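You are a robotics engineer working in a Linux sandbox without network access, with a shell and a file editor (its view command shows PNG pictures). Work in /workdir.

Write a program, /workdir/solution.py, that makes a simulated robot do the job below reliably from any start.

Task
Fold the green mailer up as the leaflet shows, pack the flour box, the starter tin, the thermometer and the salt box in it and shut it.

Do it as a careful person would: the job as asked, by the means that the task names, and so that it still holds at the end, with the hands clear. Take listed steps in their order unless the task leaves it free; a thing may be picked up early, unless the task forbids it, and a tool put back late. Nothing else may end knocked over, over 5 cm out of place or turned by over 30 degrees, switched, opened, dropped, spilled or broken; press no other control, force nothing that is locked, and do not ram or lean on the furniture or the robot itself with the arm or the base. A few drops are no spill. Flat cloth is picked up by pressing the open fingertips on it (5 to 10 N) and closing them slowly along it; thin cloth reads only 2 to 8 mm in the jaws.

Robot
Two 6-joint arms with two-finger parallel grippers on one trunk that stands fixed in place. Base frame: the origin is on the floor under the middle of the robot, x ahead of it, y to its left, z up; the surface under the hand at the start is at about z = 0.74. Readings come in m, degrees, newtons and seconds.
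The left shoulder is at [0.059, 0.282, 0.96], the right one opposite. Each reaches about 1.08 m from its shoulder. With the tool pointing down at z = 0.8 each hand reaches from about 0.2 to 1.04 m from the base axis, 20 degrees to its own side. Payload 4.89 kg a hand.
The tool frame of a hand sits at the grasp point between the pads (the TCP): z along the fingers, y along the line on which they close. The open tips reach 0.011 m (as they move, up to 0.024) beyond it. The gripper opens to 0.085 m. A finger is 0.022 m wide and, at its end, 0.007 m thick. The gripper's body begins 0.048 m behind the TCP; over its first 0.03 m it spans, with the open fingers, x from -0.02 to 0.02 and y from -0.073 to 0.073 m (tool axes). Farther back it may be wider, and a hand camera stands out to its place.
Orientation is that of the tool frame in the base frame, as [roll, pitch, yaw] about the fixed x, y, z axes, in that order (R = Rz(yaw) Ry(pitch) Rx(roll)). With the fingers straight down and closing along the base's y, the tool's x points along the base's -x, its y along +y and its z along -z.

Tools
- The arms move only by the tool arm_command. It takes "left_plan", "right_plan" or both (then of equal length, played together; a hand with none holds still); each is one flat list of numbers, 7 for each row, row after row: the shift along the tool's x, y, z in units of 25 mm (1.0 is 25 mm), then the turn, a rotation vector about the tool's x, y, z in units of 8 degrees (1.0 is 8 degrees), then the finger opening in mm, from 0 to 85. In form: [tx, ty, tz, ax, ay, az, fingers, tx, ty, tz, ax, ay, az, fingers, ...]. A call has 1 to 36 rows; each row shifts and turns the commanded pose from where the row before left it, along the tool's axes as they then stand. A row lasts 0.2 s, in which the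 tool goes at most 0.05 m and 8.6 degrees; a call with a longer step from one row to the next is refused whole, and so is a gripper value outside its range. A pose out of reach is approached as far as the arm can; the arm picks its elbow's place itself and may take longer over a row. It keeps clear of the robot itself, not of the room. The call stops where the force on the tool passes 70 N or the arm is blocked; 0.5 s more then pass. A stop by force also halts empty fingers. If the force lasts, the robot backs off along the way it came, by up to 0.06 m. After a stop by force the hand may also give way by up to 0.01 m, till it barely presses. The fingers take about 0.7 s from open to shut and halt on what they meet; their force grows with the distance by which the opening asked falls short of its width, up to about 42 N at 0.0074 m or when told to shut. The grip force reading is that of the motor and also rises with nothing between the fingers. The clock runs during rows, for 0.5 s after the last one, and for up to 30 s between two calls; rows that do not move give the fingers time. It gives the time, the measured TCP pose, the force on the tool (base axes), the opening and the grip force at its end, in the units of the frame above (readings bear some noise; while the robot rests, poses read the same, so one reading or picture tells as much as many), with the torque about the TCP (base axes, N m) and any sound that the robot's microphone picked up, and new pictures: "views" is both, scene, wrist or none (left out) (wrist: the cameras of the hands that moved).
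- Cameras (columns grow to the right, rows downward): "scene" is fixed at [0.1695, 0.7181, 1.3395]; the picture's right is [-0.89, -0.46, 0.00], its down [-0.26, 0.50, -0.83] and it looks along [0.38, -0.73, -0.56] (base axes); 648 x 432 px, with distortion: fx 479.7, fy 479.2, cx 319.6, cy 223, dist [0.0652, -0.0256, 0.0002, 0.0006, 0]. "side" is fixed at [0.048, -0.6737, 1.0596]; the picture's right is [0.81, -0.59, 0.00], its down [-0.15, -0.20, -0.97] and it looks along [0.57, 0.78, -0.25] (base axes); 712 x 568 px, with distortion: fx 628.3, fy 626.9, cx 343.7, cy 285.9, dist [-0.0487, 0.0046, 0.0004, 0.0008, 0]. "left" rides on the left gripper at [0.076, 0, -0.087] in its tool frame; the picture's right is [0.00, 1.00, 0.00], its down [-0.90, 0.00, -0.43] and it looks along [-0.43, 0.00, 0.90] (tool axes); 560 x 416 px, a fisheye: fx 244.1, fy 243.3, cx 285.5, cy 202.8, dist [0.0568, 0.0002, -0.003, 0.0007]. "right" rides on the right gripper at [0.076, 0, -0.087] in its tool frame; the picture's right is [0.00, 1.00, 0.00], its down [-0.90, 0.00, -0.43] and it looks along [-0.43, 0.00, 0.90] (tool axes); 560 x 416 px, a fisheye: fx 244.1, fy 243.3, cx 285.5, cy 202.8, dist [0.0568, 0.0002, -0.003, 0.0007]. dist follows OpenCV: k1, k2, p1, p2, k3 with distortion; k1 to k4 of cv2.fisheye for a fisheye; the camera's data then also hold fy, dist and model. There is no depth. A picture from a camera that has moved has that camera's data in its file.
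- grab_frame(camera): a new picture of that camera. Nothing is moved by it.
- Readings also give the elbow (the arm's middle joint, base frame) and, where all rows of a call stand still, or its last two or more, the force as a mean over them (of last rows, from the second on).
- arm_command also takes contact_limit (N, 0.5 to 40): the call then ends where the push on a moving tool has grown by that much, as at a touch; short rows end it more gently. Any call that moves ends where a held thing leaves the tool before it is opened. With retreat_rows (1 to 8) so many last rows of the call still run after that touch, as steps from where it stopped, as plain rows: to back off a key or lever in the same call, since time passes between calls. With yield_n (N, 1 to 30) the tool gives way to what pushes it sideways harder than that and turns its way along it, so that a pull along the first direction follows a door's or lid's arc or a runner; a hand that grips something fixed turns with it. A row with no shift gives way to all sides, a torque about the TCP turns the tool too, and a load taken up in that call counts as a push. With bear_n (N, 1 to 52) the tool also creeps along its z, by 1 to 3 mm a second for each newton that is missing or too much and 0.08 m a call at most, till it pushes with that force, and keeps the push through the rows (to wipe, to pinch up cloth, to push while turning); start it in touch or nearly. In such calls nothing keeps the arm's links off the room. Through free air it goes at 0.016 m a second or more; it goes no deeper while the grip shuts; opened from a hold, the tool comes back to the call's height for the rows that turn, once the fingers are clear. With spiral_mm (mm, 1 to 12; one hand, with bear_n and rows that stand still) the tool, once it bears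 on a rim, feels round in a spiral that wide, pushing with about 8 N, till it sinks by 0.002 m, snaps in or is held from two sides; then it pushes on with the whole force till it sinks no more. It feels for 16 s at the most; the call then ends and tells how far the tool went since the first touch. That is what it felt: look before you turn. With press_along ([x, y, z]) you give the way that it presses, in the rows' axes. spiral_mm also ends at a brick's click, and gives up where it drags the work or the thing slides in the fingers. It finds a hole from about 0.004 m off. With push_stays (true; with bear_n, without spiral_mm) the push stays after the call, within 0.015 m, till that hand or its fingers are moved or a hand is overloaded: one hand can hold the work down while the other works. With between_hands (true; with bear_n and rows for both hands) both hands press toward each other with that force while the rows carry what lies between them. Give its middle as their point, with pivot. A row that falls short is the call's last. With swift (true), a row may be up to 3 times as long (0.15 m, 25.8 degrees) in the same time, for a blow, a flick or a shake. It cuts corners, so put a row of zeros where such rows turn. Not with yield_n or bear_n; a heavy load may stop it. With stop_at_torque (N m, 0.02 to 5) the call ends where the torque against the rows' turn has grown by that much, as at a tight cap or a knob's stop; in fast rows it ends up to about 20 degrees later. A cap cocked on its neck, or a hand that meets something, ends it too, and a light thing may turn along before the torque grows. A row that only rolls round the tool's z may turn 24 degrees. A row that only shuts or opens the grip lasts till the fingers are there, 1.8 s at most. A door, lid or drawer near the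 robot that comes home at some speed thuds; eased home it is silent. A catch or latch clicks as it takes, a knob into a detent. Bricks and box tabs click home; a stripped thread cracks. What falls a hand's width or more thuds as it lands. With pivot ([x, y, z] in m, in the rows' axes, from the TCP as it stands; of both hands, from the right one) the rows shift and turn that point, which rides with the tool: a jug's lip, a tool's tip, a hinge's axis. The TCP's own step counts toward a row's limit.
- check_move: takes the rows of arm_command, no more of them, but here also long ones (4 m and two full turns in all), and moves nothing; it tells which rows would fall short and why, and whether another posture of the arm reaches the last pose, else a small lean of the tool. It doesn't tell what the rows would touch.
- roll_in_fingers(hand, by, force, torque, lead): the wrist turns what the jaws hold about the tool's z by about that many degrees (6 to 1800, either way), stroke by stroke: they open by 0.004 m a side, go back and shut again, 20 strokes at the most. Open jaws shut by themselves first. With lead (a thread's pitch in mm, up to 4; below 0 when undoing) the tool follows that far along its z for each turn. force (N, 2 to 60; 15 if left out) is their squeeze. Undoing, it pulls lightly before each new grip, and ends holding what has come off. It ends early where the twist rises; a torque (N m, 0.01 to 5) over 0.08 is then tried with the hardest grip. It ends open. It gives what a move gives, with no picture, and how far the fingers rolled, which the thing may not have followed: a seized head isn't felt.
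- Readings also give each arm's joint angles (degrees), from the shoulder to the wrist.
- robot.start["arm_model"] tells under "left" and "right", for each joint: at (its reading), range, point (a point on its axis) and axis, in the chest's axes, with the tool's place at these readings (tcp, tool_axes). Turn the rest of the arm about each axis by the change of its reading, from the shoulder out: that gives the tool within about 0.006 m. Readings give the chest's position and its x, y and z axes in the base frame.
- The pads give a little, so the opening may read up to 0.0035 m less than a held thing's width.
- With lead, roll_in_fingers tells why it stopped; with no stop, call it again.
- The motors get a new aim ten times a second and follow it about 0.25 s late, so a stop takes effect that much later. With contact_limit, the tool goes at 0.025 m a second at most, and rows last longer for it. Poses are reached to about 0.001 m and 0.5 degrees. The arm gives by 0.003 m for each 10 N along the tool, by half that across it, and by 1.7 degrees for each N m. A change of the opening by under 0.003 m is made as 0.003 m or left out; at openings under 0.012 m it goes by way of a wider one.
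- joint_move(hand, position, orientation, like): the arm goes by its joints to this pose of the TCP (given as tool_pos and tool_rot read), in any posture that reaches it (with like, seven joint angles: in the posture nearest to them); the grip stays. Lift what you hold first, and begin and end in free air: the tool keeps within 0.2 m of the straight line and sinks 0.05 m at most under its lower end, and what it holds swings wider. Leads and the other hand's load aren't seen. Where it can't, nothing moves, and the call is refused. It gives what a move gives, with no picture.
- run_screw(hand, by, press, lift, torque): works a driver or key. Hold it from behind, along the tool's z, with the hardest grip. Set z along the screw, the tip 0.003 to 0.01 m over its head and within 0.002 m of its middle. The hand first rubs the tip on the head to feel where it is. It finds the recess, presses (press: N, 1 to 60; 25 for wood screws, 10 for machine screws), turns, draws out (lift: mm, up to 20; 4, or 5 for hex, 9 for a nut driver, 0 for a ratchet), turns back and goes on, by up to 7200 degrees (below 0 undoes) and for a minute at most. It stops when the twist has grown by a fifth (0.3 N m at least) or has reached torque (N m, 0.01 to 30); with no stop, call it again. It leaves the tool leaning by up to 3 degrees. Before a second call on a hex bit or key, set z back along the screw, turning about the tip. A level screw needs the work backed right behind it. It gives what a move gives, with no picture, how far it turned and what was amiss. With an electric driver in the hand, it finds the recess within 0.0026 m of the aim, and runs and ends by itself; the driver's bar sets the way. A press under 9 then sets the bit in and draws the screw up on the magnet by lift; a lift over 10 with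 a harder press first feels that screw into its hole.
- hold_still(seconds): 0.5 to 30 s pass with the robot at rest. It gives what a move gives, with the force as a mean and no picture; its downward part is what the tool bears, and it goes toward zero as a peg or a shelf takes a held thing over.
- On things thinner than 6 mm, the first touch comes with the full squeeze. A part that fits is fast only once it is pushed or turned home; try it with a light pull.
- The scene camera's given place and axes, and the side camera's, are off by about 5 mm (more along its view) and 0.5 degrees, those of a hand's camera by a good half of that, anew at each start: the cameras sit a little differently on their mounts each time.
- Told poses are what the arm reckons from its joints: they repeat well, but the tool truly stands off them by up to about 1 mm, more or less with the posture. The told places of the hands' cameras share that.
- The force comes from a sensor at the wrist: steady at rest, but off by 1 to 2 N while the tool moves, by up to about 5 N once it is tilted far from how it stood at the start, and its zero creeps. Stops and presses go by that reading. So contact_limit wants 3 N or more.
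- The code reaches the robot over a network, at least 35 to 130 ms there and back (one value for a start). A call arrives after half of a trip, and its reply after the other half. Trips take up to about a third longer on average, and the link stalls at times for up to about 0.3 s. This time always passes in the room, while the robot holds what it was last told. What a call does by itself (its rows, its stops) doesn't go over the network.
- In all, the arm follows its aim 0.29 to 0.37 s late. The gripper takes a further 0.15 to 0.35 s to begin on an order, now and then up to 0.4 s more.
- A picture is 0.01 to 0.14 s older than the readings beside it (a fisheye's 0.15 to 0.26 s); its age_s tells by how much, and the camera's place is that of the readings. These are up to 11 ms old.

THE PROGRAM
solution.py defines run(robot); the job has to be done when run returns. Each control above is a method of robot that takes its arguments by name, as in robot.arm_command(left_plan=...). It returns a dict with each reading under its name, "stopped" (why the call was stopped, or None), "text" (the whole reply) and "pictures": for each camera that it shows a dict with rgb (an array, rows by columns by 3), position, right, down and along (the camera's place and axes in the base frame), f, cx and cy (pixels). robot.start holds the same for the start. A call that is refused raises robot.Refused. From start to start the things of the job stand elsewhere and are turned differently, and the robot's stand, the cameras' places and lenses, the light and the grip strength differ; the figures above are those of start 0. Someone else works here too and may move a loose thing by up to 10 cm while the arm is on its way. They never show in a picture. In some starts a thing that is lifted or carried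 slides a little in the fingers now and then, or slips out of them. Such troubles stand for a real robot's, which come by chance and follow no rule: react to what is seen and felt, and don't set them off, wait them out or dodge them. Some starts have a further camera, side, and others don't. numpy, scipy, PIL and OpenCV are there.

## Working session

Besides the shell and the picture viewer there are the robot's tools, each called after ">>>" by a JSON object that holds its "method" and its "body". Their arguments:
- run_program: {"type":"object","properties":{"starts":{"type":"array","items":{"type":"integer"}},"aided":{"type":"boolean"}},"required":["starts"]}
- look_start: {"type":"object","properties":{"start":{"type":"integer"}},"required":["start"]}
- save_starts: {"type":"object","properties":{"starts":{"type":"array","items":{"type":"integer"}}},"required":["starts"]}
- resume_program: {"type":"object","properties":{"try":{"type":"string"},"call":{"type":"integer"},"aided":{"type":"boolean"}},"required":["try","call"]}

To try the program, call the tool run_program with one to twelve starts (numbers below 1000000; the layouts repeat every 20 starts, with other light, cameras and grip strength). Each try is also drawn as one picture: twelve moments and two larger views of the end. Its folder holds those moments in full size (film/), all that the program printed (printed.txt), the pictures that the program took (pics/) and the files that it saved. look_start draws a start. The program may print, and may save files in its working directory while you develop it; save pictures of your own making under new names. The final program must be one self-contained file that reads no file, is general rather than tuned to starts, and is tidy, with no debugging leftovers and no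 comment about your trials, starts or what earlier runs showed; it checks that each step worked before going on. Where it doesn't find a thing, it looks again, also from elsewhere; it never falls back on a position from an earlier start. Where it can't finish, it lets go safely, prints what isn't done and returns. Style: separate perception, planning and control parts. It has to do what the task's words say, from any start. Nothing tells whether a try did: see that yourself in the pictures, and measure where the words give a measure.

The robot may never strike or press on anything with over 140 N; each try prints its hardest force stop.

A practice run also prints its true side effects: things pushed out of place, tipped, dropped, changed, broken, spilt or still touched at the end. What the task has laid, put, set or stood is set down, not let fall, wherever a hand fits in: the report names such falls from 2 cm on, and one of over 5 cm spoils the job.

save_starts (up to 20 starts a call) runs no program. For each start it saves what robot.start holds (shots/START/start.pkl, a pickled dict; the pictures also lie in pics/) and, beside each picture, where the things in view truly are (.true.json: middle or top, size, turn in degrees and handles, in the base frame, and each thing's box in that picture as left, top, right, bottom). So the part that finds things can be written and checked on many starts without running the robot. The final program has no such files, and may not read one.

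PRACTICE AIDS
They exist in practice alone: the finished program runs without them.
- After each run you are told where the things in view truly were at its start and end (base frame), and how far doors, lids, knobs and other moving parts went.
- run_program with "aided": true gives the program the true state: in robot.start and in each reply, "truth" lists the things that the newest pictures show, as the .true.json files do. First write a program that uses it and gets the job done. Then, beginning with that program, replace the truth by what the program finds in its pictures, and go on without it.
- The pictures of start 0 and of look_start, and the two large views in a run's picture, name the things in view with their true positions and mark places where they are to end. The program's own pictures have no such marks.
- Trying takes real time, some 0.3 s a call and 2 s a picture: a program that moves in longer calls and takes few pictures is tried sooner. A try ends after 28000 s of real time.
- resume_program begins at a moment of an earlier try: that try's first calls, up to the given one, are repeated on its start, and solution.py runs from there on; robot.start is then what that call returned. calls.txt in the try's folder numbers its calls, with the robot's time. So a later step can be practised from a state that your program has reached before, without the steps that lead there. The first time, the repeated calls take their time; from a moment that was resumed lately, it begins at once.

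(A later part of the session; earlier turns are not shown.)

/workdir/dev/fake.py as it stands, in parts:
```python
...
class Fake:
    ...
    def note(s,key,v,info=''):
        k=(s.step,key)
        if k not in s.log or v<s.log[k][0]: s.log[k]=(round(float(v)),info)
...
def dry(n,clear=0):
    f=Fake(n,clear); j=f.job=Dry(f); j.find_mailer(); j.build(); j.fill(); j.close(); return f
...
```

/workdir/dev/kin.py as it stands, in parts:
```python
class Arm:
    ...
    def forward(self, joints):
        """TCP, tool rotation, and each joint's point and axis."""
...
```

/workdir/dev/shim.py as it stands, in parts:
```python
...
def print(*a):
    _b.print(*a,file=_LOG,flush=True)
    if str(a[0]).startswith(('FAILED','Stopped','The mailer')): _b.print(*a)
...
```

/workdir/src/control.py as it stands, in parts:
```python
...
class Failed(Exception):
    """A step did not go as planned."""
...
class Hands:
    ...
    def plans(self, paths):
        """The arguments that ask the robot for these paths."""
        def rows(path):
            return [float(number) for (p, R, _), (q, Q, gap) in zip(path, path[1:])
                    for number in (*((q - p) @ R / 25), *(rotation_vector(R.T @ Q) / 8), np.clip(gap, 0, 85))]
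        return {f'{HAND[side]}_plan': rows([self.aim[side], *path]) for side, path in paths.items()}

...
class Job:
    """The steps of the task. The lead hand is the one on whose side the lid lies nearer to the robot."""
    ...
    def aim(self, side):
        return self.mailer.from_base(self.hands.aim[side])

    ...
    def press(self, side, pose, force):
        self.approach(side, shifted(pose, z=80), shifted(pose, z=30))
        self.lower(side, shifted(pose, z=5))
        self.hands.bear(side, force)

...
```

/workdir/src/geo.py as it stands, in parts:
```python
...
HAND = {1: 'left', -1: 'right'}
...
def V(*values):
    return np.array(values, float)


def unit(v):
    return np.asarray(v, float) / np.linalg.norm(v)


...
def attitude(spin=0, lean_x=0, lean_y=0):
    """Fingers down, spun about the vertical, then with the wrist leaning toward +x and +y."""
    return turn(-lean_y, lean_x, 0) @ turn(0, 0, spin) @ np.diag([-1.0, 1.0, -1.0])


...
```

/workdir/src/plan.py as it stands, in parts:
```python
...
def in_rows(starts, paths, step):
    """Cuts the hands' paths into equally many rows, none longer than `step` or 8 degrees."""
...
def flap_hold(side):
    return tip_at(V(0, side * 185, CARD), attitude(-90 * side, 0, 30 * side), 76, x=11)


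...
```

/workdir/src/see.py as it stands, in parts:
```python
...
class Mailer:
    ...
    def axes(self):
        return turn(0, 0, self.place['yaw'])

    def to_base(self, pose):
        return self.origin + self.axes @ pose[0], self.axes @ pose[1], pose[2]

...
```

```bash
cd /workdir; cat dev/fake.py; ls; ./lg 052_start17 70 100
```

```text
"""dry run against a kinematic stand-in: IK margins and transit clearances"""
import sys; sys.path.insert(0,'dev')
import numpy as np, lay
from scipy.spatial import cKDTree
exec(''.join(open(f).read() for f in ('src/geo.py','src/see.py','src/plan.py','src/control.py','dev/kin.py')))
np.set_printoptions(precision=0, suppress=True, linewidth=200)
def cloud(name):
    P=np.array(PANELS[name][3],float); lo,hi=P.min(0),P.max(0)
    g=np.stack(np.meshgrid(np.arange(lo[0],hi[0],4.),np.arange(lo[1],hi[1],4.)),-1).reshape(-1,2)
    g=np.vstack([g[within(P,g)],outline_points(P,3)]); return np.c_[g,np.full(len(g),1.5)]
C={n:cloud(n) for n in PANELS}
def body(a,q,p):
    L=a.forward(q)[2]; A=L[1]; d=L[2]+L[1]-V(60,np.sign(a.tcp[1])*420,960)-A; t=np.clip((L[5]-A)@d/(d@d),0,1)
    return (158.8-q[2])*7,np.linalg.norm(L[5]-A-d*t)-192,p[0]-255
class Fake:
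    class Refused(Exception): pass
    def __init__(s,n,clear):
        s.start=lay.start(n); s.T=lay.truth(n); s.arm={h:Arm(s.start,h) for h in HAND.values()}; s.clear=clear
        s.q={h:s.arm[h].zero for h in HAND.values()}; s.t=0; s.n=0; s.log={}; s.step='start'; s.rows=[]
        s.P={h:(V(*s.start[h+'_tool_pos'])*1000,Rotation.from_euler('xyz',s.start[h+'_tool_rot'],degrees=True).as_matrix()) for h in HAND.values()}; s.g={h:85 for h in HAND.values()}
        s.F={h:V(0,0,0) for h in HAND.values()}
    def rep(s,stop=None):
        s.n+=1; r=dict(text='time_s',stopped=stop,time_s=s.t)
        for h in HAND.values(): r.update({h+'_tool_pos':s.P[h][0]/1000,h+'_tool_rot':Rotation.from_matrix(s.P[h][1]).as_euler('xyz',degrees=True),h+'_contact_force':s.F[h],h+'_opening':s.g[h]/1000,h+'_gripper_force':0})
        return r
    def note(s,key,v,info=''):
        k=(s.step,key)
        if k not in s.log or v<s.log[k][0]: s.log[k]=(round(float(v)),info)
    def arm_command(s,**k):
        m=s.job.mailer; stop=None
        if s.clear:
            fr=panel_frames(m.angles); pts=np.vstack([C[n]@fr[n][0].T+fr[n][1] for n in PANELS]); names=np.concatenate([[n]*len(C[n]) for n in PANELS]); tree=cKDTree(pts)
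        for h in HAND.values():
            if h+'_plan' not in k: continue
            s.F[h]=V(0,0,k.get('bear_n',0))
            if 'bear_n' in k: s.P[h]=(s.P[h][0]-UP*5,s.P[h][1])
            for i,r in enumerate(np.reshape(k[h+'_plan'],(-1,7))):
                assert np.linalg.norm(r[:3])*25<50 and np.linalg.norm(r[3:6])*8<8.6 and 0<=r[6]<=85
                p,R=s.P[h]; s.P[h]=(p+R@r[:3]*25,R@turn(*r[3:6]*8)); s.g[h]=r[6]
                q=s.arm[h].solve(*s.P[h],s.q[h]); mg=s.arm[h].margin(q); L=m.from_base((*s.P[h],r[6]))
                if mg<5: s.note(h[0]+' ik',mg,'' if q is None else f'j{np.argmin(np.minimum(q-s.arm[h].range[:,0],s.arm[h].range[:,1]-q))+1} {L[0]}')
                if q is not None:
                    s.q[h]=q; b=body(s.arm[h],q,s.P[h][0])
                    if min(b)<25: s.note(h[0]+' body',min(b),f'{np.argmin(b)} {L[0]}')
                s.rows.append((s.step,h,*s.P[h],r[6],q,L))
                if s.clear and np.linalg.norm(r[:3])*25>s.clear:
                    for f in (.5,1):
                        H=hand_points(m.from_base((p+R@r[:3]*25*f,R@turn(*r[3:6]*8*f),r[6]))); d,j=tree.query(H,distance_upper_bound=20); a=d.argmin()
                        if d[a]<11: s.note(h[0]+' '+names[j[a]],d[a]-1.5,f'call {s.n+1} row {i+1} {L[0]} by {H[a]}')
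            if k.get('contact_limit') in (3,4) and not s.step.startswith('roll'): s.P[h]=(s.P[h][0]+UP*(15 if k['contact_limit']==4 else 22),s.P[h][1]); stop='touch'
            if s.step.startswith('crease_front') and 'bear_n' not in k and m.from_base((*s.P[h],0))[0][0]>-124.5: s.F[h]=m.axes@V(-11.5,0,0)
        s.t+=.5+.2*max(len(k.get(h+'_plan',[])) for h in HAND.values())/7
        return s.rep(stop)
    def hold_still(s,seconds): s.t+=seconds; return s.rep()
class Dry(Job):
    def find_mailer(j):
        t=j.hands.robot.T['green mailer']; j.mailer.place.update(x=t['centre'][0]*1000,y=t['centre'][1]*1000,yaw=(t['yaw']+180)%180-90); j.lead=1 if j.mailer.place['yaw']>=0 else -1
        j.look()
        for side in HAND: j.go(side,overhead_pose(side)); j.park()
    def look(j,*d):
        j.park(); j.views=[j.hands.robot.T]*2
        if j.hands.robot.step=='fold_ears': j.mailer.angles['back']=81
    def grasp(j,side,view,item,found):
        y=Job.grasp(j,side,view,item,found); c=min(clearance(shifted(pick_pose(item,found.centre,*y),z=z),j.mailer) for z in (0,55,110))
        if c<30 or abs(y[0])>95 or y[1]==0: j.hands.robot.note('clear',c,f'way {V(*y)} at {found.centre}')
        return y
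    def check_place(j,side): j.hands.rest()
    def sight(j,view,item,around,span):
        t=j.hands.robot.T[item.name]; c=V(*t['centre'][:2],.74)*1000
        return Sighting((c-j.mailer.origin)@j.mailer.axes,t['yaw']-j.mailer.place['yaw'])
clutter=lambda *a:0
def find_item(view,item,*a): return Sighting(V(*view[item.name]['centre'][:2],.74)*1000,0)
def reaches(s,side,path):
    f=s.robot; a=f.arm[HAND[side]]; q=f.q[HAND[side]]
    for P in in_rows(s.aim,{side:path},100)[side]:
        q=a.solve(*P[:2],q)
        if a.margin(q)<0 or min(body(a,q,P[0]))<0: return False
    return True
Hands.reaches=reaches
Hands.view=lambda *a:None
Job.note_things=lambda j,views:j.things.update({i.name:V(*j.hands.robot.T[i.name]['centre'])*1000 for i in ITEMS})
Hands.grips=lambda s,side,width,tol:True
def traced(name):
    f=getattr(Job,name)
    def g(job,*a):
        job.hands.robot.step=name+''.join(' '+str(getattr(x,'name',x)) for x in a if not callable(x)) if name not in('fold_ears',) else name
        try: return f(job,*a)
        except Failed as e: print('FAILED',name,e); raise
    setattr(Dry,name,g)
for _n in ('crease_front','crease_back','raise_wall','slide_into_reach','fold_ears','right_back_wall','roll_side_wall','fold_wing','crease_lid','tuck_in','press_lid_home','pack'): traced(_n)
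def dry(n,clear=0):
    f=Fake(n,clear); j=f.job=Dry(f); j.find_mailer(); j.build(); j.fill(); j.close(); return f
if __name__=='__main__':
    clear=int(sys.argv[1])
    for n in (map(int,sys.argv[2:]) if sys.argv[2:] else range(20)):
        f=dry(n,clear); p=f.job.mailer.place
        t=f.T['green mailer']; print(n,t['centre'][:2],(t['yaw']+180)%180-90,f"({p['x']:.0f},{p['y']:.0f},{p['yaw']:.0f}) t={f.t:.0f} calls={f.n}")
        for k,v in f.log.items(): print('    ',*k,*v)
dev
dry
lg
mk
nt
old
pics
runs
shots
sm
solution.py
src
start0
tmp
[70] l [16.7  4.8 53.5] F[10.4  6.4 30.9] g0.0
[72] l [114.  165.2 127.6] F[-0.  -0.2 -0.9] g0.0
[73] l [114.4 166.1 130.6] F[-0.7 -0.3 -0.5] g0.0
[74] r [   0.6 -183.8   20.4] F[-0.7  0.5  7.8] g76.8
[75]  stopped in row 3 (right hand): the held thing left the tool; the comma
[75] r [   0.1 -222.9   85.5] F[-0.3  1.2 -0.4] g76.0
[76] l [113.3 167.2 131.2] F[-0.2  0.4 -0.1] g0.0 r [   1.7 -234.2  120.7] F[-0.1  1.3 -0.3] g76.0
[77] l [ 28.8 216.6 250.5] F[-0.4 -0.4 -0.6] g20.1 r [ -60.  -214.9  250.1] F[0.1 0.3 0.6] g20.4
LOOK [80] t159 q [0.86] at 586.4 -86.4 35.7 err [ 0.3 -2. ] 0.6 | F=36 B=99 lbe=-38/-41 rbe=-38/-41
DO [80] raise_wall front
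[81] r [   0.2 -182.9   51.2] F[-0.2  1.4  0.5] g76.8
[82] r [   0.2 -182.5   26.3] F[0.4 1.2 0.5] g76.8
[83] r [   1.4 -182.2   18.6] F[-2.7  8.4 33.5] g80.8
[86] ['left hand out of reach, approached as far as the arm can: row 7 (row 7: the arm would meet the other arm; short by 0.017 m and 3.0 degrees)']
[86] l [-103.5   28.1  201.7] F[-0.7  1.1  0. ] g0.0
FAILED [86] raise_wall: a pose is out of reach
[87] r [   0.4 -183.1   20.3] F[1.  1.4 6.5] g76.8
[88]  stopped in row 3 (right hand): the held thing left the tool; the comma
[88] r [  -0.  -222.    87.2] F[-0.3  1.1  0.1] g76.3
[89] l [-103.7   28.1  201.8] F[-1.   1.1  0.5] g0.0 r [   1.9 -234.2  120.8] F[ 0.   0.9 -0.1] g76.3
[90] l [ 30.2 215.  251.1] F[-0.9 -0.4  0.5] g20.1 r [ -59.9 -215.4  249.9] F[0.1 0.  0.5] g20.1
LOOK [93] t180 q [0.86] at 586.3 -86.4 35.6 err [ 0.1 -1.9] 0.6 | F=36/36 B=99 lbe=-38/-41 rbe=-38/-41
DO [93] raise_wall front
[94] r [   0.1 -182.3   51.3] F[0.  1.4 0.9] g76.0
[95] r [   0.  -182.6   26.3] F[0.2 0.6 0.6] g76.0
[96] r [   1.  -182.    18.7] F[-2.5  8.3 32.5] g80.1
[99] ['left hand out of reach, approached as far as the arm can: row 7 (row 7: the arm would meet the other arm; short by 0.016 m and 3.0 degrees)']
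[99] l [-103.5   27.3  201.6] F[-0.6  0.9  0.5] g0.0
FAILED [99] raise_wall: a pose is out of reach
[100] r [   0.8 -183.1   20.6] F[1.2 1.8 7.6] g76.3
```

```bash
cd /workdir && cat dev/kin.py dry; ls runs | tail -20; ls runs/052_start17; grep -n "^\[86\]\|^\[83\]" -A3 runs/052_start17/log.txt | head -30; cat dev/shim.py
```

```text
class Arm:
    """Kinematics of one arm in the base frame, from the robot's own model."""

    def __init__(self, start, hand):
        model = start['arm_model'][hand]
        chest, axes = V(*start['chest position']) * 1000, np.array(start['chest axes'])
        used = [i for i, axis in enumerate(model['axis']) if np.any(axis)]
        self.used = used
        self.zero = np.array(model['at'])[used]
        self.range = np.array(model['range'])[used]
        self.points = chest + np.array(model['point'])[used] * 1000 @ axes
        self.axes = np.array(model['axis'])[used] @ axes
        self.tcp, self.tool = chest + V(*model['tcp']) * 1000 @ axes, (np.array(model['tool_axes']) @ axes).T

    def forward(self, joints):
        """TCP, tool rotation, and each joint's point and axis."""
        R, t, points, axes = np.eye(3), np.zeros(3), [], []
        for point, axis, angle in zip(self.points, self.axes, joints - self.zero):
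            points.append(R @ point + t)
            axes.append(R @ axis)
            step = turn(*(axis * angle))
            R, t = R @ step, t + R @ (point - step @ point)
        return R @ self.tcp + t, R @ self.tool, np.array(points), np.array(axes)

    def solve(self, p, R, joints):
        """Joint angles near `joints` that reach the pose, or None."""
        joints = np.array(joints, float)
        for _ in range(60):
            q, Q, points, axes = self.forward(joints)
            error = np.r_[p - q, 300 * cv2.Rodrigues(R @ Q.T)[0].ravel()]
            if np.linalg.norm(error) < 1:
                return joints
            J = np.vstack([np.cross(axes, q - points).T, 300 * axes.T])
            step = np.degrees(np.linalg.solve(J.T @ J + 25 * np.eye(6), J.T @ error))
            joints += step * min(1, 15 / np.abs(step).max())
        return None

    def margin(self, joints):
        """Degrees left to the nearest joint limit."""
        return -1 if joints is None else min((joints - self.range[:, 0]).min(), (self.range[:, 1] - joints).min())
#!/bin/bash
(python3 dev/fake.py 0 0 1 2 3 4 5 6 7 8 9 > tmp/f0.txt 2>&1 &  python3 dev/fake.py 0 10 11 12 13 14 15 16 17 18 19 > tmp/f1.txt 2>&1; wait); cat tmp/f0.txt tmp/f1.txt | sed 's/ t=.*//' | cut -c1-130
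043_start32
044_start0
044_start11
044_start2
044_start33
044_start4
044_start9
045_start9
046_start9
047_start9
048_start9
049_start9
050_start4
051_start4
052_start14
052_start15
052_start17
052_start19
052_start24
052_start29
calls.txt
film
film.png
log.txt
pics
printed.txt
solution.py


# ================= DEV SHIM
import builtins as _b, traceback as _tb
_LOG=open('log.txt','w')
def print(*a):
    _b.print(*a,file=_LOG,flush=True)
    if str(a[0]).startswith(('FAILED','Stopped','The mailer')): _b.print(*a)
np.set_printoptions(precision=1, suppress=True, linewidth=200)
SHORT={'front':'F','back':'B','lid':'L','tuck':'T',**{f'{h} {n}':h[0]+t for h in HAND.values() for n,t in (('front ear','fe'),('back ear','be'),('outer','o'),('top','t'),('inner','i'),('wing','w'))}}
TRUE={'front':'front wall','back':'back wall','lid':'lid','tuck':'tuck flap',**{f'{h} {n}':f'{h} {t}' for h in HAND.values() for n,t in (('front ear','front ear'),('back ear','back ear'),('outer','outer wall'),('top','wall top'),('inner','inner wall'),('wing','lid wing'))}}
class Spy:
    def __init__(s,r): s.r=r; s.n=0; s.truth={}; s.start=r.start; s.Refused=r.Refused; s.t=0; s.peak=0; s.job=None
    def __getattr__(s,name):
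        def f(**k):
            s.n+=1; rep=getattr(s.r,name)(**k); s.t=rep.get('time_s',s.t)
            for t in rep.get('truth') or []: s.truth[t['name']]=t
            if name=='check_move': print('   check:',rep['text'][:300])
            if name=='arm_command':
                extra=[l[:200] for l in rep['text'].split('\n') if not l.startswith(('left_','right_','chest','time_s','left joints','right joints','stopped','stops so far'))]
                why=rep['stopped']
                if extra or why: print(f'   [{s.n}]',extra or '',(why or '')[:70])
                if VERBOSE and s.job: print(f'     [{s.n}]',' '.join(f"{h[0]} {s.job.mailer.from_base((V(*rep[h+'_tool_pos'])*1000,np.eye(3),0))[0]} F{V(*rep[h+'_contact_force'])@s.job.mailer.axes} g{rep[h+'_opening']*1000:.1f}" for h in HAND.values() if h+'_plan' in k))
            return rep
        return f
VERBOSE=1
def true_place(T):
    m=T.get('green mailer')
    if not m: return None
    piv={'front wall':(-54.3,0),'back wall':(54.3,0),'left outer wall':(0,94),'right outer wall':(0,-94)}
    P=[(V(0,0),m['centre'])]+[(V(*q),T['green mailer '+k]['pivot']) for k,q in piv.items() if 'pivot' in T.get('green mailer '+k,{})]
    a=np.array([complex(*p[0]) for p in P]); w=np.array([complex(*p[1][:2])*1000 for p in P])
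    y0=np.exp(1j*np.radians(m['yaw']+90)); y0*=np.sign(y0.real); r=np.sum((w-w.mean())*np.conj(a-a.mean()))+y0*12000; r/=abs(r)
    o=(w-a*r).mean(); return V(o.real,o.imag,np.degrees(np.angle(r)))
SUPPORT=[]
_locate=locate
def locate(*a):
    q=_locate(*a); SUPPORT.append(q); return q
_look=Job.look
def look(job,*doubts):
    spy=job.hands.robot; spy.truth={}; SUPPORT.clear()
    try: _look(job,*doubts)
    finally:
        m=job.mailer; T=spy.truth; p=true_place(T)
        err='' if p is None else f"err {(V(m.place['x']-p[0],m.place['y']-p[1],0)@m.axes)[:2]} {m.place['yaw']-p[2]:.1f}"
        A=[]
        for k,v in SHORT.items():
            t=T.get('green mailer '+TRUE[k],{}).get('now'); e=m.angles[k]
            if abs(e)>2 or (t is not None and abs(t)>2): A.append(f'{v}={e:.0f}'+('' if t is None else f'/{t:.0f}'))
        print(f"LOOK [{spy.n}] t{spy.t:.0f} q {np.round(SUPPORT,2).tolist()} at {m.place['x']:.1f} {m.place['y']:.1f} {m.place['yaw']:.1f} {err} |",' '.join(A))
        print('      STATE',spy.n,repr(dict(place={k:float(v) for k,v in m.place.items()},angles={k:round(float(v),2) for k,v in m.angles.items() if v},lead=job.lead,done=sorted(job.done),
              eyes={s:(np.round(e.error,3).tolist(),np.round(e.table_colour,1).tolist()) for s,e in job.hands.eyes.items()},aim={s:(a[0].tolist(),a[1].tolist(),float(a[2])) for s,a in job.hands.aim.items()})))
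Job.look=look
def _traced(name):
    f=getattr(Job,name)
    def g(job,*a):
        spy=job.hands.robot; print(f'DO [{spy.n}] {name}',*[getattr(x,'name',x) for x in a if not callable(x)])
        try: return f(job,*a)
        except Failed as e: print(f'FAILED [{spy.n}] {name}: {e}'); raise
    setattr(Job,name,g)
for _n in ('crease_front','crease_back','raise_wall','slide_into_reach','fold_ears','right_back_wall','roll_side_wall','fold_wing','crease_lid','tuck_in','press_lid_home','pack'): _traced(_n)
_sight=Job.sight
def sight(job,view,item,around,span):
    f=_sight(job,view,item,around,span); t=job.hands.robot.truth.get(item.name); m=job.mailer
    print(f'   sight {item.name} span {span}:',f and (f.centre[:2],round(f.yaw)),'true',t and (((V(*t['centre'])*1000-m.origin)@m.axes),round(t['yaw']-m.place['yaw']),t['tilt']))
    return f
Job.sight=sight
RESUME=None
_run=run
_init=Job.__init__
def init(job,robot):
    robot.job=job
    if RESUME: robot.start=dict(robot.start,pictures={h:{'rgb':np.full((416,560,3),100,np.uint8)} for h in HAND.values()})
    _init(job,robot)
    if RESUME:
        R=RESUME; job.mailer.place.update(R['place']); job.mailer.angles.update(R['angles']); job.lead=R['lead']; job.done=set(R['done'])
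        for s in HAND:
            job.hands.eyes[s].error[:]=R['eyes'][s][0]; job.hands.eyes[s].table_colour=V(*R['eyes'][s][1]); a=R['aim'][s]; job.hands.aim[s]=(V(*a[0]),np.array(a[1]),a[2])
        robot.n=R['call']; job.find_mailer=job.look
Job.__init__=init
def run(robot):
    try: _run(Spy(robot))
    except Exception: print('FAILED',_tb.format_exc()[-900:])
```

```bash
cd /workdir && grep -rl "meet the other arm" runs/*/log.txt runs/*/printed.txt 2>/dev/null | head -20; for f in $(grep -rl "meet the other arm" runs/*/log.txt); do echo $f; grep "meet the other" $f | cut -c1-260 | head -3; done
```

```text
runs/052_start17/log.txt
runs/017_start8/printed.txt
runs/019_start13/printed.txt
runs/052_start17/log.txt
   [86] ['left hand out of reach, approached as far as the arm can: row 7 (row 7: the arm would meet the other arm; short by 0.017 m and 3.0 degrees)'] 
   [99] ['left hand out of reach, approached as far as the arm can: row 7 (row 7: the arm would meet the other arm; short by 0.016 m and 3.0 degrees)'] 
   [112] ['left hand out of reach, approached as far as the arm can: row 7 (row 7: the arm would meet the other arm; short by 0.016 m and 3.0 degrees)'] 
```

```bash
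cd /workdir && cat > dev/armarm.py <<'EOF'
"""least distance between the two arms' skeletons through a dry run"""
import sys; sys.argv=[sys.argv[0]]+sys.argv[1:]
src=open('dev/fake.py').read().split("if __name__")[0]
exec(src)
def skeleton(a,q):
    p,R,L,A=a.forward(q)
    return p,R,L,A
if __name__=='__main__':
    f=Fake(17,0)
    for h,a in f.arm.items():
        print(h); print(a.points); print(a.axes.round(2).tolist()); print(a.tcp, a.zero)
EOF
python3 dev/armarm.py; sed -n 78,90p runs/052_start17/calls.txt; grep -n "meet the other" runs/017_start8/printed.txt runs/019_start13/printed.txt | cut -c1-300
```

```text
left
[[  60.  420.  960.]
 [  65.  282.  960.]
 [ 163.  417. 1372.]
 [ 523.  430. 1219.]
 [ 528.  303. 1219.]
 [ 628.  306. 1119.]]
[[0.0, 0.0, -1.0], [-0.04, 1.0, 0.0], [-0.04, 1.0, 0.0], [0.04, -1.0, 0.0], [1.0, 0.04, 0.0], [-0.0, 0.0, 1.0]]
[628. 306. 977.] [ -2.  14.  99. 113.  90.  -2.]
right
[[  60. -420.  960.]
 [  83. -284.  960.]
 [ 194. -435. 1363.]
 [ 577. -499. 1306.]
 [ 597. -373. 1306.]
 [ 696. -390. 1206.]]
[[0.0, 0.0, 1.0], [0.16, 0.99, 0.0], [0.16, 0.99, 0.0], [-0.16, -0.99, 0.0], [-0.99, 0.16, -0.0], [0.0, 0.0, -1.0]]
[ 696. -390. 1064.] [-9. 18. 80. 98. 90. -9.]
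78 159.0 s hold_still
79 159.1 s grab_frame
80 159.1 s grab_frame
81 163.6 s arm_command
82 165.2 s arm_command
83 167.6 s arm_command
84 168.7 s hold_still
85 168.7 s grab_frame
86 171.8 s arm_command
87 173.0 s arm_command
88 174.0 s arm_command
89 175.7 s arm_command
90 179.3 s arm_command
runs/017_start8/printed.txt:11:[21] NOTE ['right hand out of reach, approached as far as the arm can: row 2 (row 2: the arm would meet the other arm; short by 0.01 m and 0.0 degrees)']
runs/019_start13/printed.txt:4:[6] NOTE ['right hand out of reach, approached as far as the arm can: row 11 (row 11: the arm would meet the other arm; short by 0.008 m and 0.0 degrees)']
```

```bash
cd /workdir && ls runs/052_start17/film runs/052_start17/pics | head -60
```

```text
runs/052_start17/film:
00_0s.png
01_18s.png
02_32s.png
03_52s.png
04_67s.png
05_93s.png
06_108s.png
07_145s.png
08_164s.png
09_195s.png
10_217s.png
11_247s.png

runs/052_start17/pics:
000_left.json
000_left.png
000_right.json
000_right.png
000_scene.json
000_scene.png
000_side.json
000_side.png
003_left.json
003_left.png
004_right.json
004_right.png
012_left.json
012_left.png
013_right.json
013_right.png
017_left.json
017_left.png
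023_right.json
023_right.png
029_left.json
029_left.png
030_right.json
030_right.png
036_right.json
036_right.png
053_left.json
053_left.png
054_right.json
054_right.png
060_right.json
060_right.png
077_left.json
077_left.png
078_right.json
078_right.png
084_left.json
084_left.png
098_left.json
098_left.png
099_right.json
099_right.png
105_left.json
105_left.png
113_left.json
```

```bash
cd /workdir && cat > dev/armarm.py <<'EOF'
"""least distance between the two arms through a dry run"""
import sys
exec(open('dev/fake.py').read().split("if __name__")[0])
def seg(a,b): return np.linspace(a,b,int(np.linalg.norm(b-a)/12)+2)
NAMES=['fore','w1','w2','w3','grip','cam','fing']
def skeleton(a,q):
    p,R,L,A=a.forward(q); u=unit(L[4]-L[3]); v=unit(L[5]-L[4]); z=R[:,2]
    S=[(seg(L[2],L[3]),38),(seg(L[3]-u*20,L[4]),42),(seg(L[4]-v*20,L[5]),42),(seg(L[5]-z*20,p-z*150),42),(seg(p-z*150,p-z*80),42),(seg(p-z*100,p-z*100+R[:,0]*70),28),(seg(p-z*60-R[:,1]*50,p-z*60+R[:,1]*50),22)]
    return np.vstack([s for s,r in S]),np.concatenate([[r]*len(s) for s,r in S]),np.concatenate([[i]*len(s) for i,(s,r) in enumerate(S)])
def gap(f,ql,qr):
    a,ra,ia=skeleton(f.arm['left'],ql); b,rb,ib=skeleton(f.arm['right'],qr)
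    d=np.linalg.norm(a[:,None]-b[None],axis=2)-ra[:,None]-rb[None]; i,j=np.unravel_index(d.argmin(),d.shape)
    return d[i,j],NAMES[ia[i]],NAMES[ib[j]]
_cmd=Fake.arm_command
def cmd(s,**k):
    n0=len(s.rows); q=dict(s.q); r=_cmd(s,**k); rows={h:[x for x in s.rows[n0:] if x[1]==h] for h in HAND.values()}
    for i in range(max(map(len,rows.values()))):
        at=''
        for h in rows:
            if rows[h] and rows[h][i][5] is not None: q[h]=rows[h][i][5]; at+=f' {h[0]}{rows[h][i][6][0]}'
        d,a,b=gap(s,q['left'],q['right'])
        if d<LIMIT: s.note('arms',d,f'{a}-{b} call {s.n} row {i+1}{at}')
    return r
Fake.arm_command=cmd
if __name__=='__main__':
    LIMIT=int(sys.argv[1])
    for n in (map(int,sys.argv[2:]) if sys.argv[2:] else range(20)):
        f=dry(n,0); p=f.job.mailer.place
        t=f.T['green mailer']; print(n,t['centre'][:2],round((t['yaw']+180)%180-90),f"({p['x']:.0f},{p['y']:.0f},{p['yaw']:.0f})")
        for k,v in f.log.items():
            if k[1]=='arms': print('    ',k[0],*v)
EOF
nproc; time (python3 dev/armarm.py 60 0 1 2 3 4 5 6 7 8 9 > tmp/f0.txt 2>&1 &  python3 dev/armarm.py 60 10 11 12 13 14 15 16 17 18 19 > tmp/f1.txt 2>&1; wait); cat tmp/f0.txt tmp/f1.txt
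```

```text
2
0 [0.557, -0.039] -22 (617,1,-0)
     crease_front 11.5 30 grip-cam call 17 row 6 l[-119.   -4.   26.]
     roll_side_wall -1 57 grip-fing call 125 row 5 r[-11. -75.  58.]
     roll_side_wall 1 57 fing-grip call 150 row 5 l[-11.  75.  58.]
     crease_lid 41 grip-fing call 259 row 24 r[-53.  -8.  91.]
     tuck_in 42 fing-fing call 270 row 29 r[-60.  -8.  85.]
1 [0.541, -0.031] 35 (556,-11,6)
     crease_front 11.5 30 cam-grip call 17 row 6 r[-119.    4.   26.]
     roll_side_wall 1 57 fing-grip call 125 row 5 l[-11.  75.  58.]
     roll_side_wall -1 57 grip-fing call 150 row 5 r[-11. -75.  58.]
     crease_lid 41 fing-grip call 259 row 24 l[-53.   8.  91.]
     tuck_in 42 fing-fing call 270 row 29 l[-60.   8.  85.]
2 [0.611, -0.046] 23 (596,-6,0)
     crease_front 11.5 30 cam-grip call 17 row 6 r[-119.    4.   26.]
     roll_side_wall 1 57 fing-grip call 125 row 5 l[-11.  75.  58.]
     roll_side_wall -1 57 grip-fing call 150 row 5 r[-11. -75.  58.]
     crease_lid 41 fing-grip call 259 row 24 l[-53.   8.  91.]
     tuck_in 42 fing-fing call 270 row 29 l[-60.   8.  85.]
3 [0.565, 0.069] -14 (595,29,-0)
     crease_front 11.5 30 grip-cam call 17 row 6 l[-119.   -4.   26.]
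     roll_side_wall -1 57 grip-fing call 125 row 5 r[-11. -75.  58.]
     roll_side_wall 1 57 fing-grip call 150 row 5 l[-11.  76.  58.]
     crease_lid 41 grip-fing call 259 row 24 r[-53.  -8.  91.]
     tuck_in 42 fing-fing call 270 row 29 r[-60.  -8.  85.]
4 [0.588, 0.01] 18 (603,10,0)
     crease_front 11.5 30 cam-grip call 17 row 6 r[-119.    4.   26.]
     roll_side_wall 1 57 fing-grip call 125 row 5 l[-11.  76.  58.]
     roll_side_wall -1 57 grip-fing call 150 row 5 r[-11. -76.  58.]
     crease_lid 41 fing-grip call 259 row 24 l[-53.   8.  91.]
     tuck_in 42 fing-fing call 270 row 29 l[-60.   8.  85.]
5 [0.472, -0.103] -30 (577,-83,-0)
     crease_front 11.5 30 grip-cam call 17 row 6 l[-119.   -4.   26.]
     roll_side_wall -1 57 grip-fing call 125 row 5 r[-11. -76.  58.]
     roll_side_wall 1 57 fing-grip call 150 row 5 l[-11.  75.  58.]
     crease_lid 41 grip-fing call 259 row 24 r[-53.  -8.  91.]
     tuck_in 42 fing-fing call 270 row 29 r[-60.  -8.  85.]
6 [0.443, 0.016] 4 (548,36,4)
     crease_front 11.5 30 cam-grip call 17 row 6 r[-119.    4.   26.]
     crease_back 57 w2-fing call 29 row 5 r[ 49.  16. 143.]
     roll_side_wall 1 57 fing-grip call 125 row 5 l[-11.  75.  58.]
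     roll_side_wall -1 57 grip-fing call 150 row 5 r[-11. -76.  58.]
     crease_lid 41 fing-grip call 259 row 24 l[-53.   8.  91.]
     tuck_in 42 fing-fing call 270 row 29 l[-60.   8.  85.]
7 [0.63, -0.059] 33 (585,-19,0)
     crease_front 11.5 30 cam-grip call 17 row 6 r[-119.    4.   26.]
     roll_side_wall 1 57 fing-grip call 125 row 5 l[-11.  75.  58.]
     roll_side_wall -1 57 grip-fing call 150 row 5 r[-11. -75.  58.]
     crease_lid 41 fing-grip call 259 row 24 l[-53.   8.  91.]
     tuck_in 42 fing-fing call 270 row 29 l[-60.   8.  85.]
8 [0.596, 0.07] -4 (596,70,-4)
     crease_front 11.5 30 grip-cam call 17 row 6 l[-119.   -4.   26.]
     crease_back 58 fing-w2 call 29 row 5 l[ 49. -16. 143.]
     roll_side_wall -1 57 grip-fing call 118 row 5 r[-11. -75.  58.]
     roll_side_wall 1 57 fing-grip call 143 row 5 l[-11.  75.  58.]
     crease_lid 41 grip-fing call 252 row 24 r[-53.  -8.  91.]
     tuck_in 42 fing-fing call 263 row 29 r[-60.  -8.  85.]
9 [0.635, 0.044] -17 (605,4,-3)
     crease_front 11.5 30 grip-cam call 17 row 6 l[-119.   -4.   26.]
     roll_side_wall -1 57 grip-fing call 125 row 5 r[-11. -75.  58.]
     roll_side_wall 1 57 fing-grip call 150 row 5 l[-11.  76.  58.]
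     crease_lid 41 grip-fing call 259 row 24 r[-53.  -8.  91.]
     tuck_in 42 fing-fing call 270 row 29 r[-60.  -8.  85.]
10 [0.537, -0.067] -8 (597,-7,-0)
     crease_front 11.5 30 grip-cam call 17 row 6 l[-119.   -4.   26.]
     crease_back 56 fing-w2 call 29 row 5 l[ 49. -16. 143.]
     roll_side_wall -1 57 grip-fing call 125 row 5 r[-11. -76.  58.]
     roll_side_wall 1 57 fing-grip call 150 row 5 l[-11.  76.  58.]
     crease_lid 41 grip-fing call 259 row 24 r[-53.  -8.  91.]
     tuck_in 42 fing-fing call 270 row 29 r[-60.  -8.  85.]
11 [0.54, 0.008] 19 (600,8,0)
     crease_front 11.5 30 cam-grip call 17 row 6 r[-119.    4.   26.]
     roll_side_wall 1 57 fing-grip call 125 row 5 l[-11.  75.  58.]
     roll_side_wall -1 57 grip-fing call 150 row 5 r[-11. -76.  58.]
     crease_lid 41 fing-grip call 259 row 24 l[-53.   8.  91.]
     tuck_in 42 fing-fing call 270 row 29 l[-60.   8.  85.]
12 [0.458, 0.007] -4 (563,27,-0)
     crease_front 11.5 30 grip-cam call 17 row 6 l[-119.   -4.   26.]
     crease_back 57 fing-w2 call 29 row 5 l[ 49. -16. 143.]
     roll_side_wall -1 57 grip-fing call 125 row 5 r[-11. -75.  58.]
     roll_side_wall 1 57 fing-grip call 150 row 5 l[-11.  76.  58.]
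     crease_lid 41 grip-fing call 259 row 24 r[-53.  -8.  91.]
     tuck_in 42 fing-fing call 270 row 29 r[-60.  -8.  85.]
13 [0.477, 0.023] -1 (582,3,-0)
     crease_front 11.5 30 grip-cam call 17 row 6 l[-119.   -4.   26.]
     crease_back 57 fing-w2 call 29 row 5 l[ 49. -16. 143.]
     roll_side_wall -1 57 grip-fing call 125 row 5 r[-11. -75.  58.]
     roll_side_wall 1 57 fing-grip call 150 row 5 l[-11.  75.  58.]
     crease_lid 41 grip-fing call 259 row 24 r[-53.  -8.  91.]
     tuck_in 42 fing-fing call 270 row 29 r[-60.  -8.  85.]
14 [0.577, 0.071] -10 (577,11,-0)
     crease_front 11.5 30 grip-cam call 17 row 6 l[-119.   -4.   26.]
     roll_side_wall -1 57 grip-fing call 125 row 5 r[-11. -76.  58.]
     roll_side_wall 1 57 fing-grip call 150 row 5 l[-11.  75.  58.]
     crease_lid 41 grip-fing call 259 row 24 r[-53.  -8.  91.]
     tuck_in 42 fing-fing call 270 row 29 r[-60.  -8.  85.]
15 [0.578, 0.039] -29 (593,39,-0)
     crease_front 11.5 30 grip-cam call 17 row 6 l[-119.   -4.   26.]
     roll_side_wall -1 57 grip-fing call 125 row 5 r[-11. -75.  58.]
     roll_side_wall 1 57 fing-grip call 150 row 5 l[-11.  76.  58.]
     crease_lid 41 grip-fing call 259 row 24 r[-53.  -8.  91.]
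     tuck_in 42 fing-fing call 270 row 29 r[-60.  -8.  85.]
16 [0.692, -0.007] -31 (662,-47,-10)
     crease_front 11.5 30 grip-cam call 17 row 6 l[-119.   -4.   26.]
     roll_side_wall -1 57 grip-fing call 125 row 5 r[-11. -76.  58.]
     roll_side_wall 1 57 fing-grip call 150 row 5 l[-11.  75.  58.]
     crease_lid 41 grip-fing call 259 row 24 r[-53.  -8.  91.]
     tuck_in 42 fing-fing call 270 row 29 r[-60.  -8.  85.]
17 [0.584, -0.083] 34 (584,-3,6)
     crease_front 11.5 30 cam-grip call 17 row 6 r[-119.    4.   26.]
     roll_side_wall 1 57 fing-grip call 125 row 5 l[-11.  75.  58.]
     roll_side_wall -1 57 grip-fing call 150 row 5 r[-11. -75.  58.]
     crease_lid 41 fing-grip call 259 row 24 l[-53.   8.  91.]
     tuck_in 42 fing-fing call 270 row 29 l[-60.   8.  85.]
18 [0.577, -0.027] 42 (607,-7,0)
     crease_front 11.5 30 cam-grip call 17 row 6 r[-119.    4.   26.]
     roll_side_wall 1 57 fing-grip call 125 row 5 l[-11.  75.  58.]
     roll_side_wall -1 57 grip-fing call 150 row 5 r[-11. -76.  58.]
     crease_lid 41 fing-grip call 259 row 24 l[-53.   8.  91.]
     tuck_in 42 fing-fing call 270 row 29 l[-60.   8.  85.]
19 [0.503, 0.104] -12 (593,84,-0)
     crease_front 11.5 30 grip-cam call 17 row 6 l[-119.   -4.   26.]
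     roll_side_wall -1 57 grip-fing call 125 row 5 r[-11. -75.  58.]
     roll_side_wall 1 57 fing-grip call 150 row 5 l[-11.  76.  58.]
     crease_lid 41 grip-fing call 259 row 24 r[-53.  -8.  91.]
     tuck_in 42 fing-fing call 270 row 29 r[-60.  -8.  85.]
real	0m46.516s
user	1m31.879s
sys	0m0.175s
```

```bash
cd /workdir && python3 - <<'EOF'
s=open('dev/armarm.py').read()
s=s.replace("NAMES=['fore'","NAMES=['upper','elbow','fore'")
s=s.replace("S=[(seg(L[2],L[3]),38)","o=unit(L[4]-L[3])*138; S=[(seg(L[1],L[2]+o),52),(seg(L[2]+o*1.15,L[2]),58),(seg(L[2],L[3]),38)")
s=s.replace("if d<LIMIT:","if d<LIMIT and not(a in NAMES[-3:] and b in NAMES[-3:]):")
open('dev/armarm.py','w').write(s)
EOF
(python3 dev/armarm.py 100 0 1 2 3 4 5 6 7 8 9 > tmp/f0.txt 2>&1 &  python3 dev/armarm.py 100 10 11 12 13 14 15 16 17 18 19 > tmp/f1.txt 2>&1; wait); cat tmp/f0.txt tmp/f1.txt | grep -v "w2-fing\|fing-w2" | cut -c1-110
```

```text
0 [0.557, -0.039] -22 (617,1,-0)
1 [0.541, -0.031] 35 (556,-11,6)
     raise_wall front 98 w2-upper call 57 row 8 l[-134.  -14.  190.]
2 [0.611, -0.046] 23 (596,-6,0)
3 [0.565, 0.069] -14 (595,29,-0)
4 [0.588, 0.01] 18 (603,10,0)
5 [0.472, -0.103] -30 (577,-83,-0)
6 [0.443, 0.016] 4 (548,36,4)
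7 [0.63, -0.059] 33 (585,-19,0)
     raise_wall front 92 w2-upper call 57 row 8 l[-134.  -14.  190.]
8 [0.596, 0.07] -4 (596,70,-4)
9 [0.635, 0.044] -17 (605,4,-3)
10 [0.537, -0.067] -8 (597,-7,-0)
11 [0.54, 0.008] 19 (600,8,0)
     crease_lid 60 fing-w3 call 258 row 16 l[ -8.   8. 203.]
12 [0.458, 0.007] -4 (563,27,-0)
13 [0.477, 0.023] -1 (582,3,-0)
14 [0.577, 0.071] -10 (577,11,-0)
15 [0.578, 0.039] -29 (593,39,-0)
16 [0.692, -0.007] -31 (662,-47,-10)
17 [0.584, -0.083] 34 (584,-3,6)
     raise_wall front 72 w2-upper call 57 row 8 l[-134.  -14.  190.]
18 [0.577, -0.027] 42 (607,-7,0)
     raise_wall front 69 w2-upper call 57 row 8 l[-134.  -14.  190.]
19 [0.503, 0.104] -12 (593,84,-0)
```

```bash
cd /workdir && python3 dev/sheet.py 052_start17 2 700 'film/*' >/dev/null; python3 -c "
from PIL import Image
ims=[Image.open(f'runs/052_start17/film/{n}').convert('RGB') for n in ('08_164s.png','09_195s.png','10_217s.png','11_247s.png')]
w,h=ims[0].size; print(w,h)
o=Image.new('RGB',(w*2,h*2))
for i,m in enumerate(ims): o.paste(m,((i%2)*w,(i//2)*h))
o.save('tmp/a.png')"; cat dev/mkres.py dev/probe.py
```

```text
640 400
#!/usr/bin/env python3
# mkres.py RUN CALL [extra.py...] : dev build that resumes at the LOOK with this call number
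import sys,glob,subprocess
run,call=sys.argv[1],int(sys.argv[2])
l=next(x for x in open(glob.glob(f'runs/{run}*')[0]+'/log.txt') if x.strip().startswith(f'STATE {call} '))
s=l.strip().split(' ',2)[2]
open('tmp/res.py','w').write(f'RESUME=dict({s},call={call})\n'+''.join(open(f).read() for f in sys.argv[3:]))
subprocess.run(['./mk','dev','tmp/res.py'])
def probe(job,tag='',cams=('scene',)):
    spy=job.hands.robot; spy.truth={}
    for c in cams: spy.grab_frame(camera=c)
    A=[f"{v}={t['now']:.0f}" for k,v in SHORT.items() for t in [spy.truth.get('green mailer '+TRUE[k],{})] if 'now' in t]
    p=true_place(spy.truth); m=job.mailer; r=job.hands.reply
    err='' if p is None else f"true-est {(V(p[0]-m.place['x'],p[1]-m.place['y'],0)@m.axes)[:2]} {p[2]-m.place['yaw']:.1f} tilt {spy.truth['green mailer'].get('tilt')}"
    print(f'NOTE [{spy.n}] {tag}',' '.join(A),err,'grip',r['left_gripper_force'],r['right_gripper_force'])
```

View /workdir/tmp/a.png

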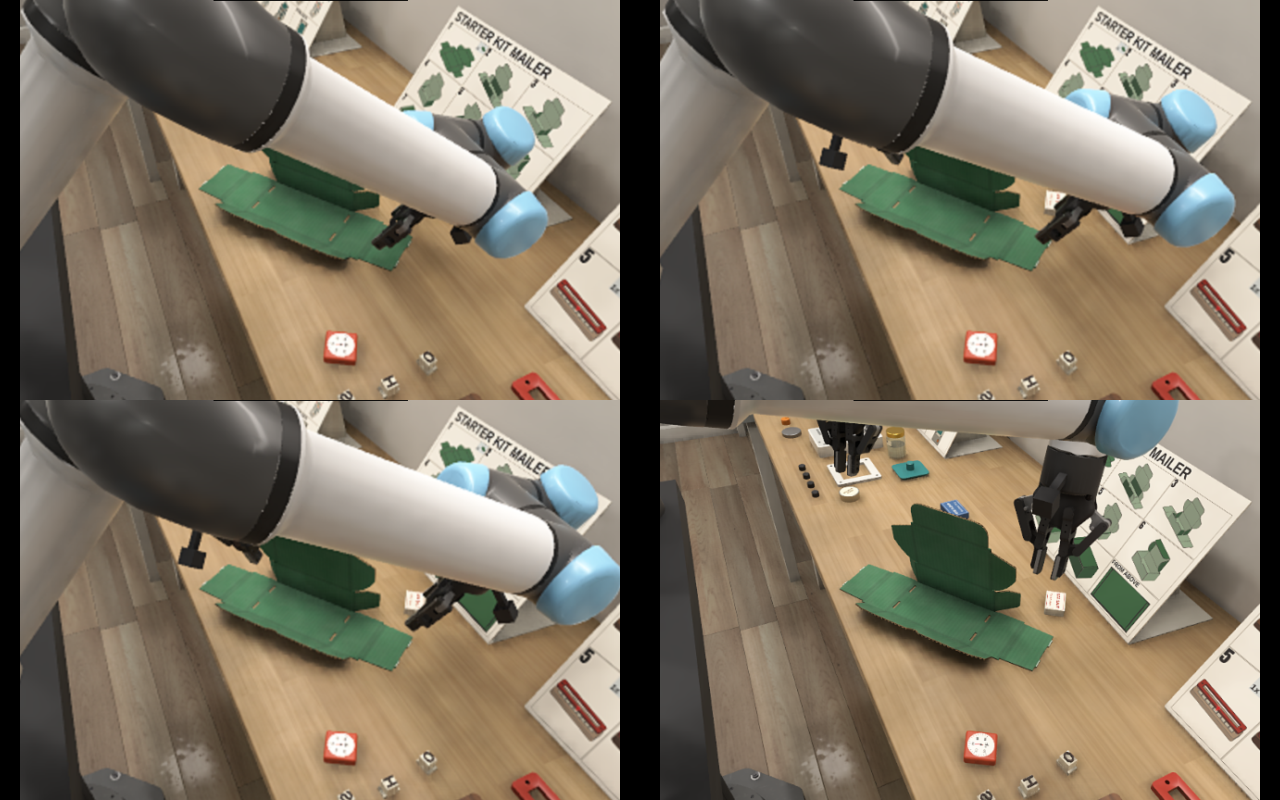

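```bash
cd /workdir && cat > tmp/x.py <<'EOF'
import pickle
def build(job):
    H=job.hands; out=[]
    job.press(-1, flap_hold(-1), 20)
    print('NOTE joints',H.reply['left_joint angles'],H.reply['right_joint angles'])
    base=H.aim[1]
    for lean in (-35,-25,-15):
      for ly in (10,25):
        for z in (190,90):
          for y in (40,-15):
            goal=(V(-134,y,z),attitude(0,lean,ly),0)
            path=in_rows(H.aim,{1:[job.mailer.to_base(goal)]},15)[1][:36]
            t=H.robot.r.check_move(**H.plans({1:path}))['text']
            print('NOTE',lean,ly,z,y,len(path),t[:260].replace('\n',' | '))
            out.append((path,t))
    pickle.dump((out,{k:v for k,v in H.reply.items() if k!='pictures'}),open('probe.pkl','wb'))
    raise Failed('end')
Job.build=build
EOF
python3 dev/mkres.py 052_start17 80 tmp/x.py; cat nt
```

```text
#!/bin/bash
# ./nt RUN : probe notes with the preceding move
python3 - $1 "${2:-B|[lr][fb]e|[lr][oti]}" <<'P'
import sys,glob,re
for d in sorted(glob.glob(f'runs/{sys.argv[1]}*')):
    last=''
    for l in open(d+'/log.txt'):
        l=re.sub(r'\s+',' ',l.strip())
        if re.match(r'\[\d+\] [lr] \[',l): last=l.split(' ',1)[1]
        elif l.startswith('NOTE'): print(re.sub(r' ('+sys.argv[2]+r')=\S+| grip.*','',l[5:]),'|',last)
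        elif l.startswith(('FAILED','LOOK','DO','Stopped')) or 'heard' in l or 'stopped' in l: print(l[:200])
P
```

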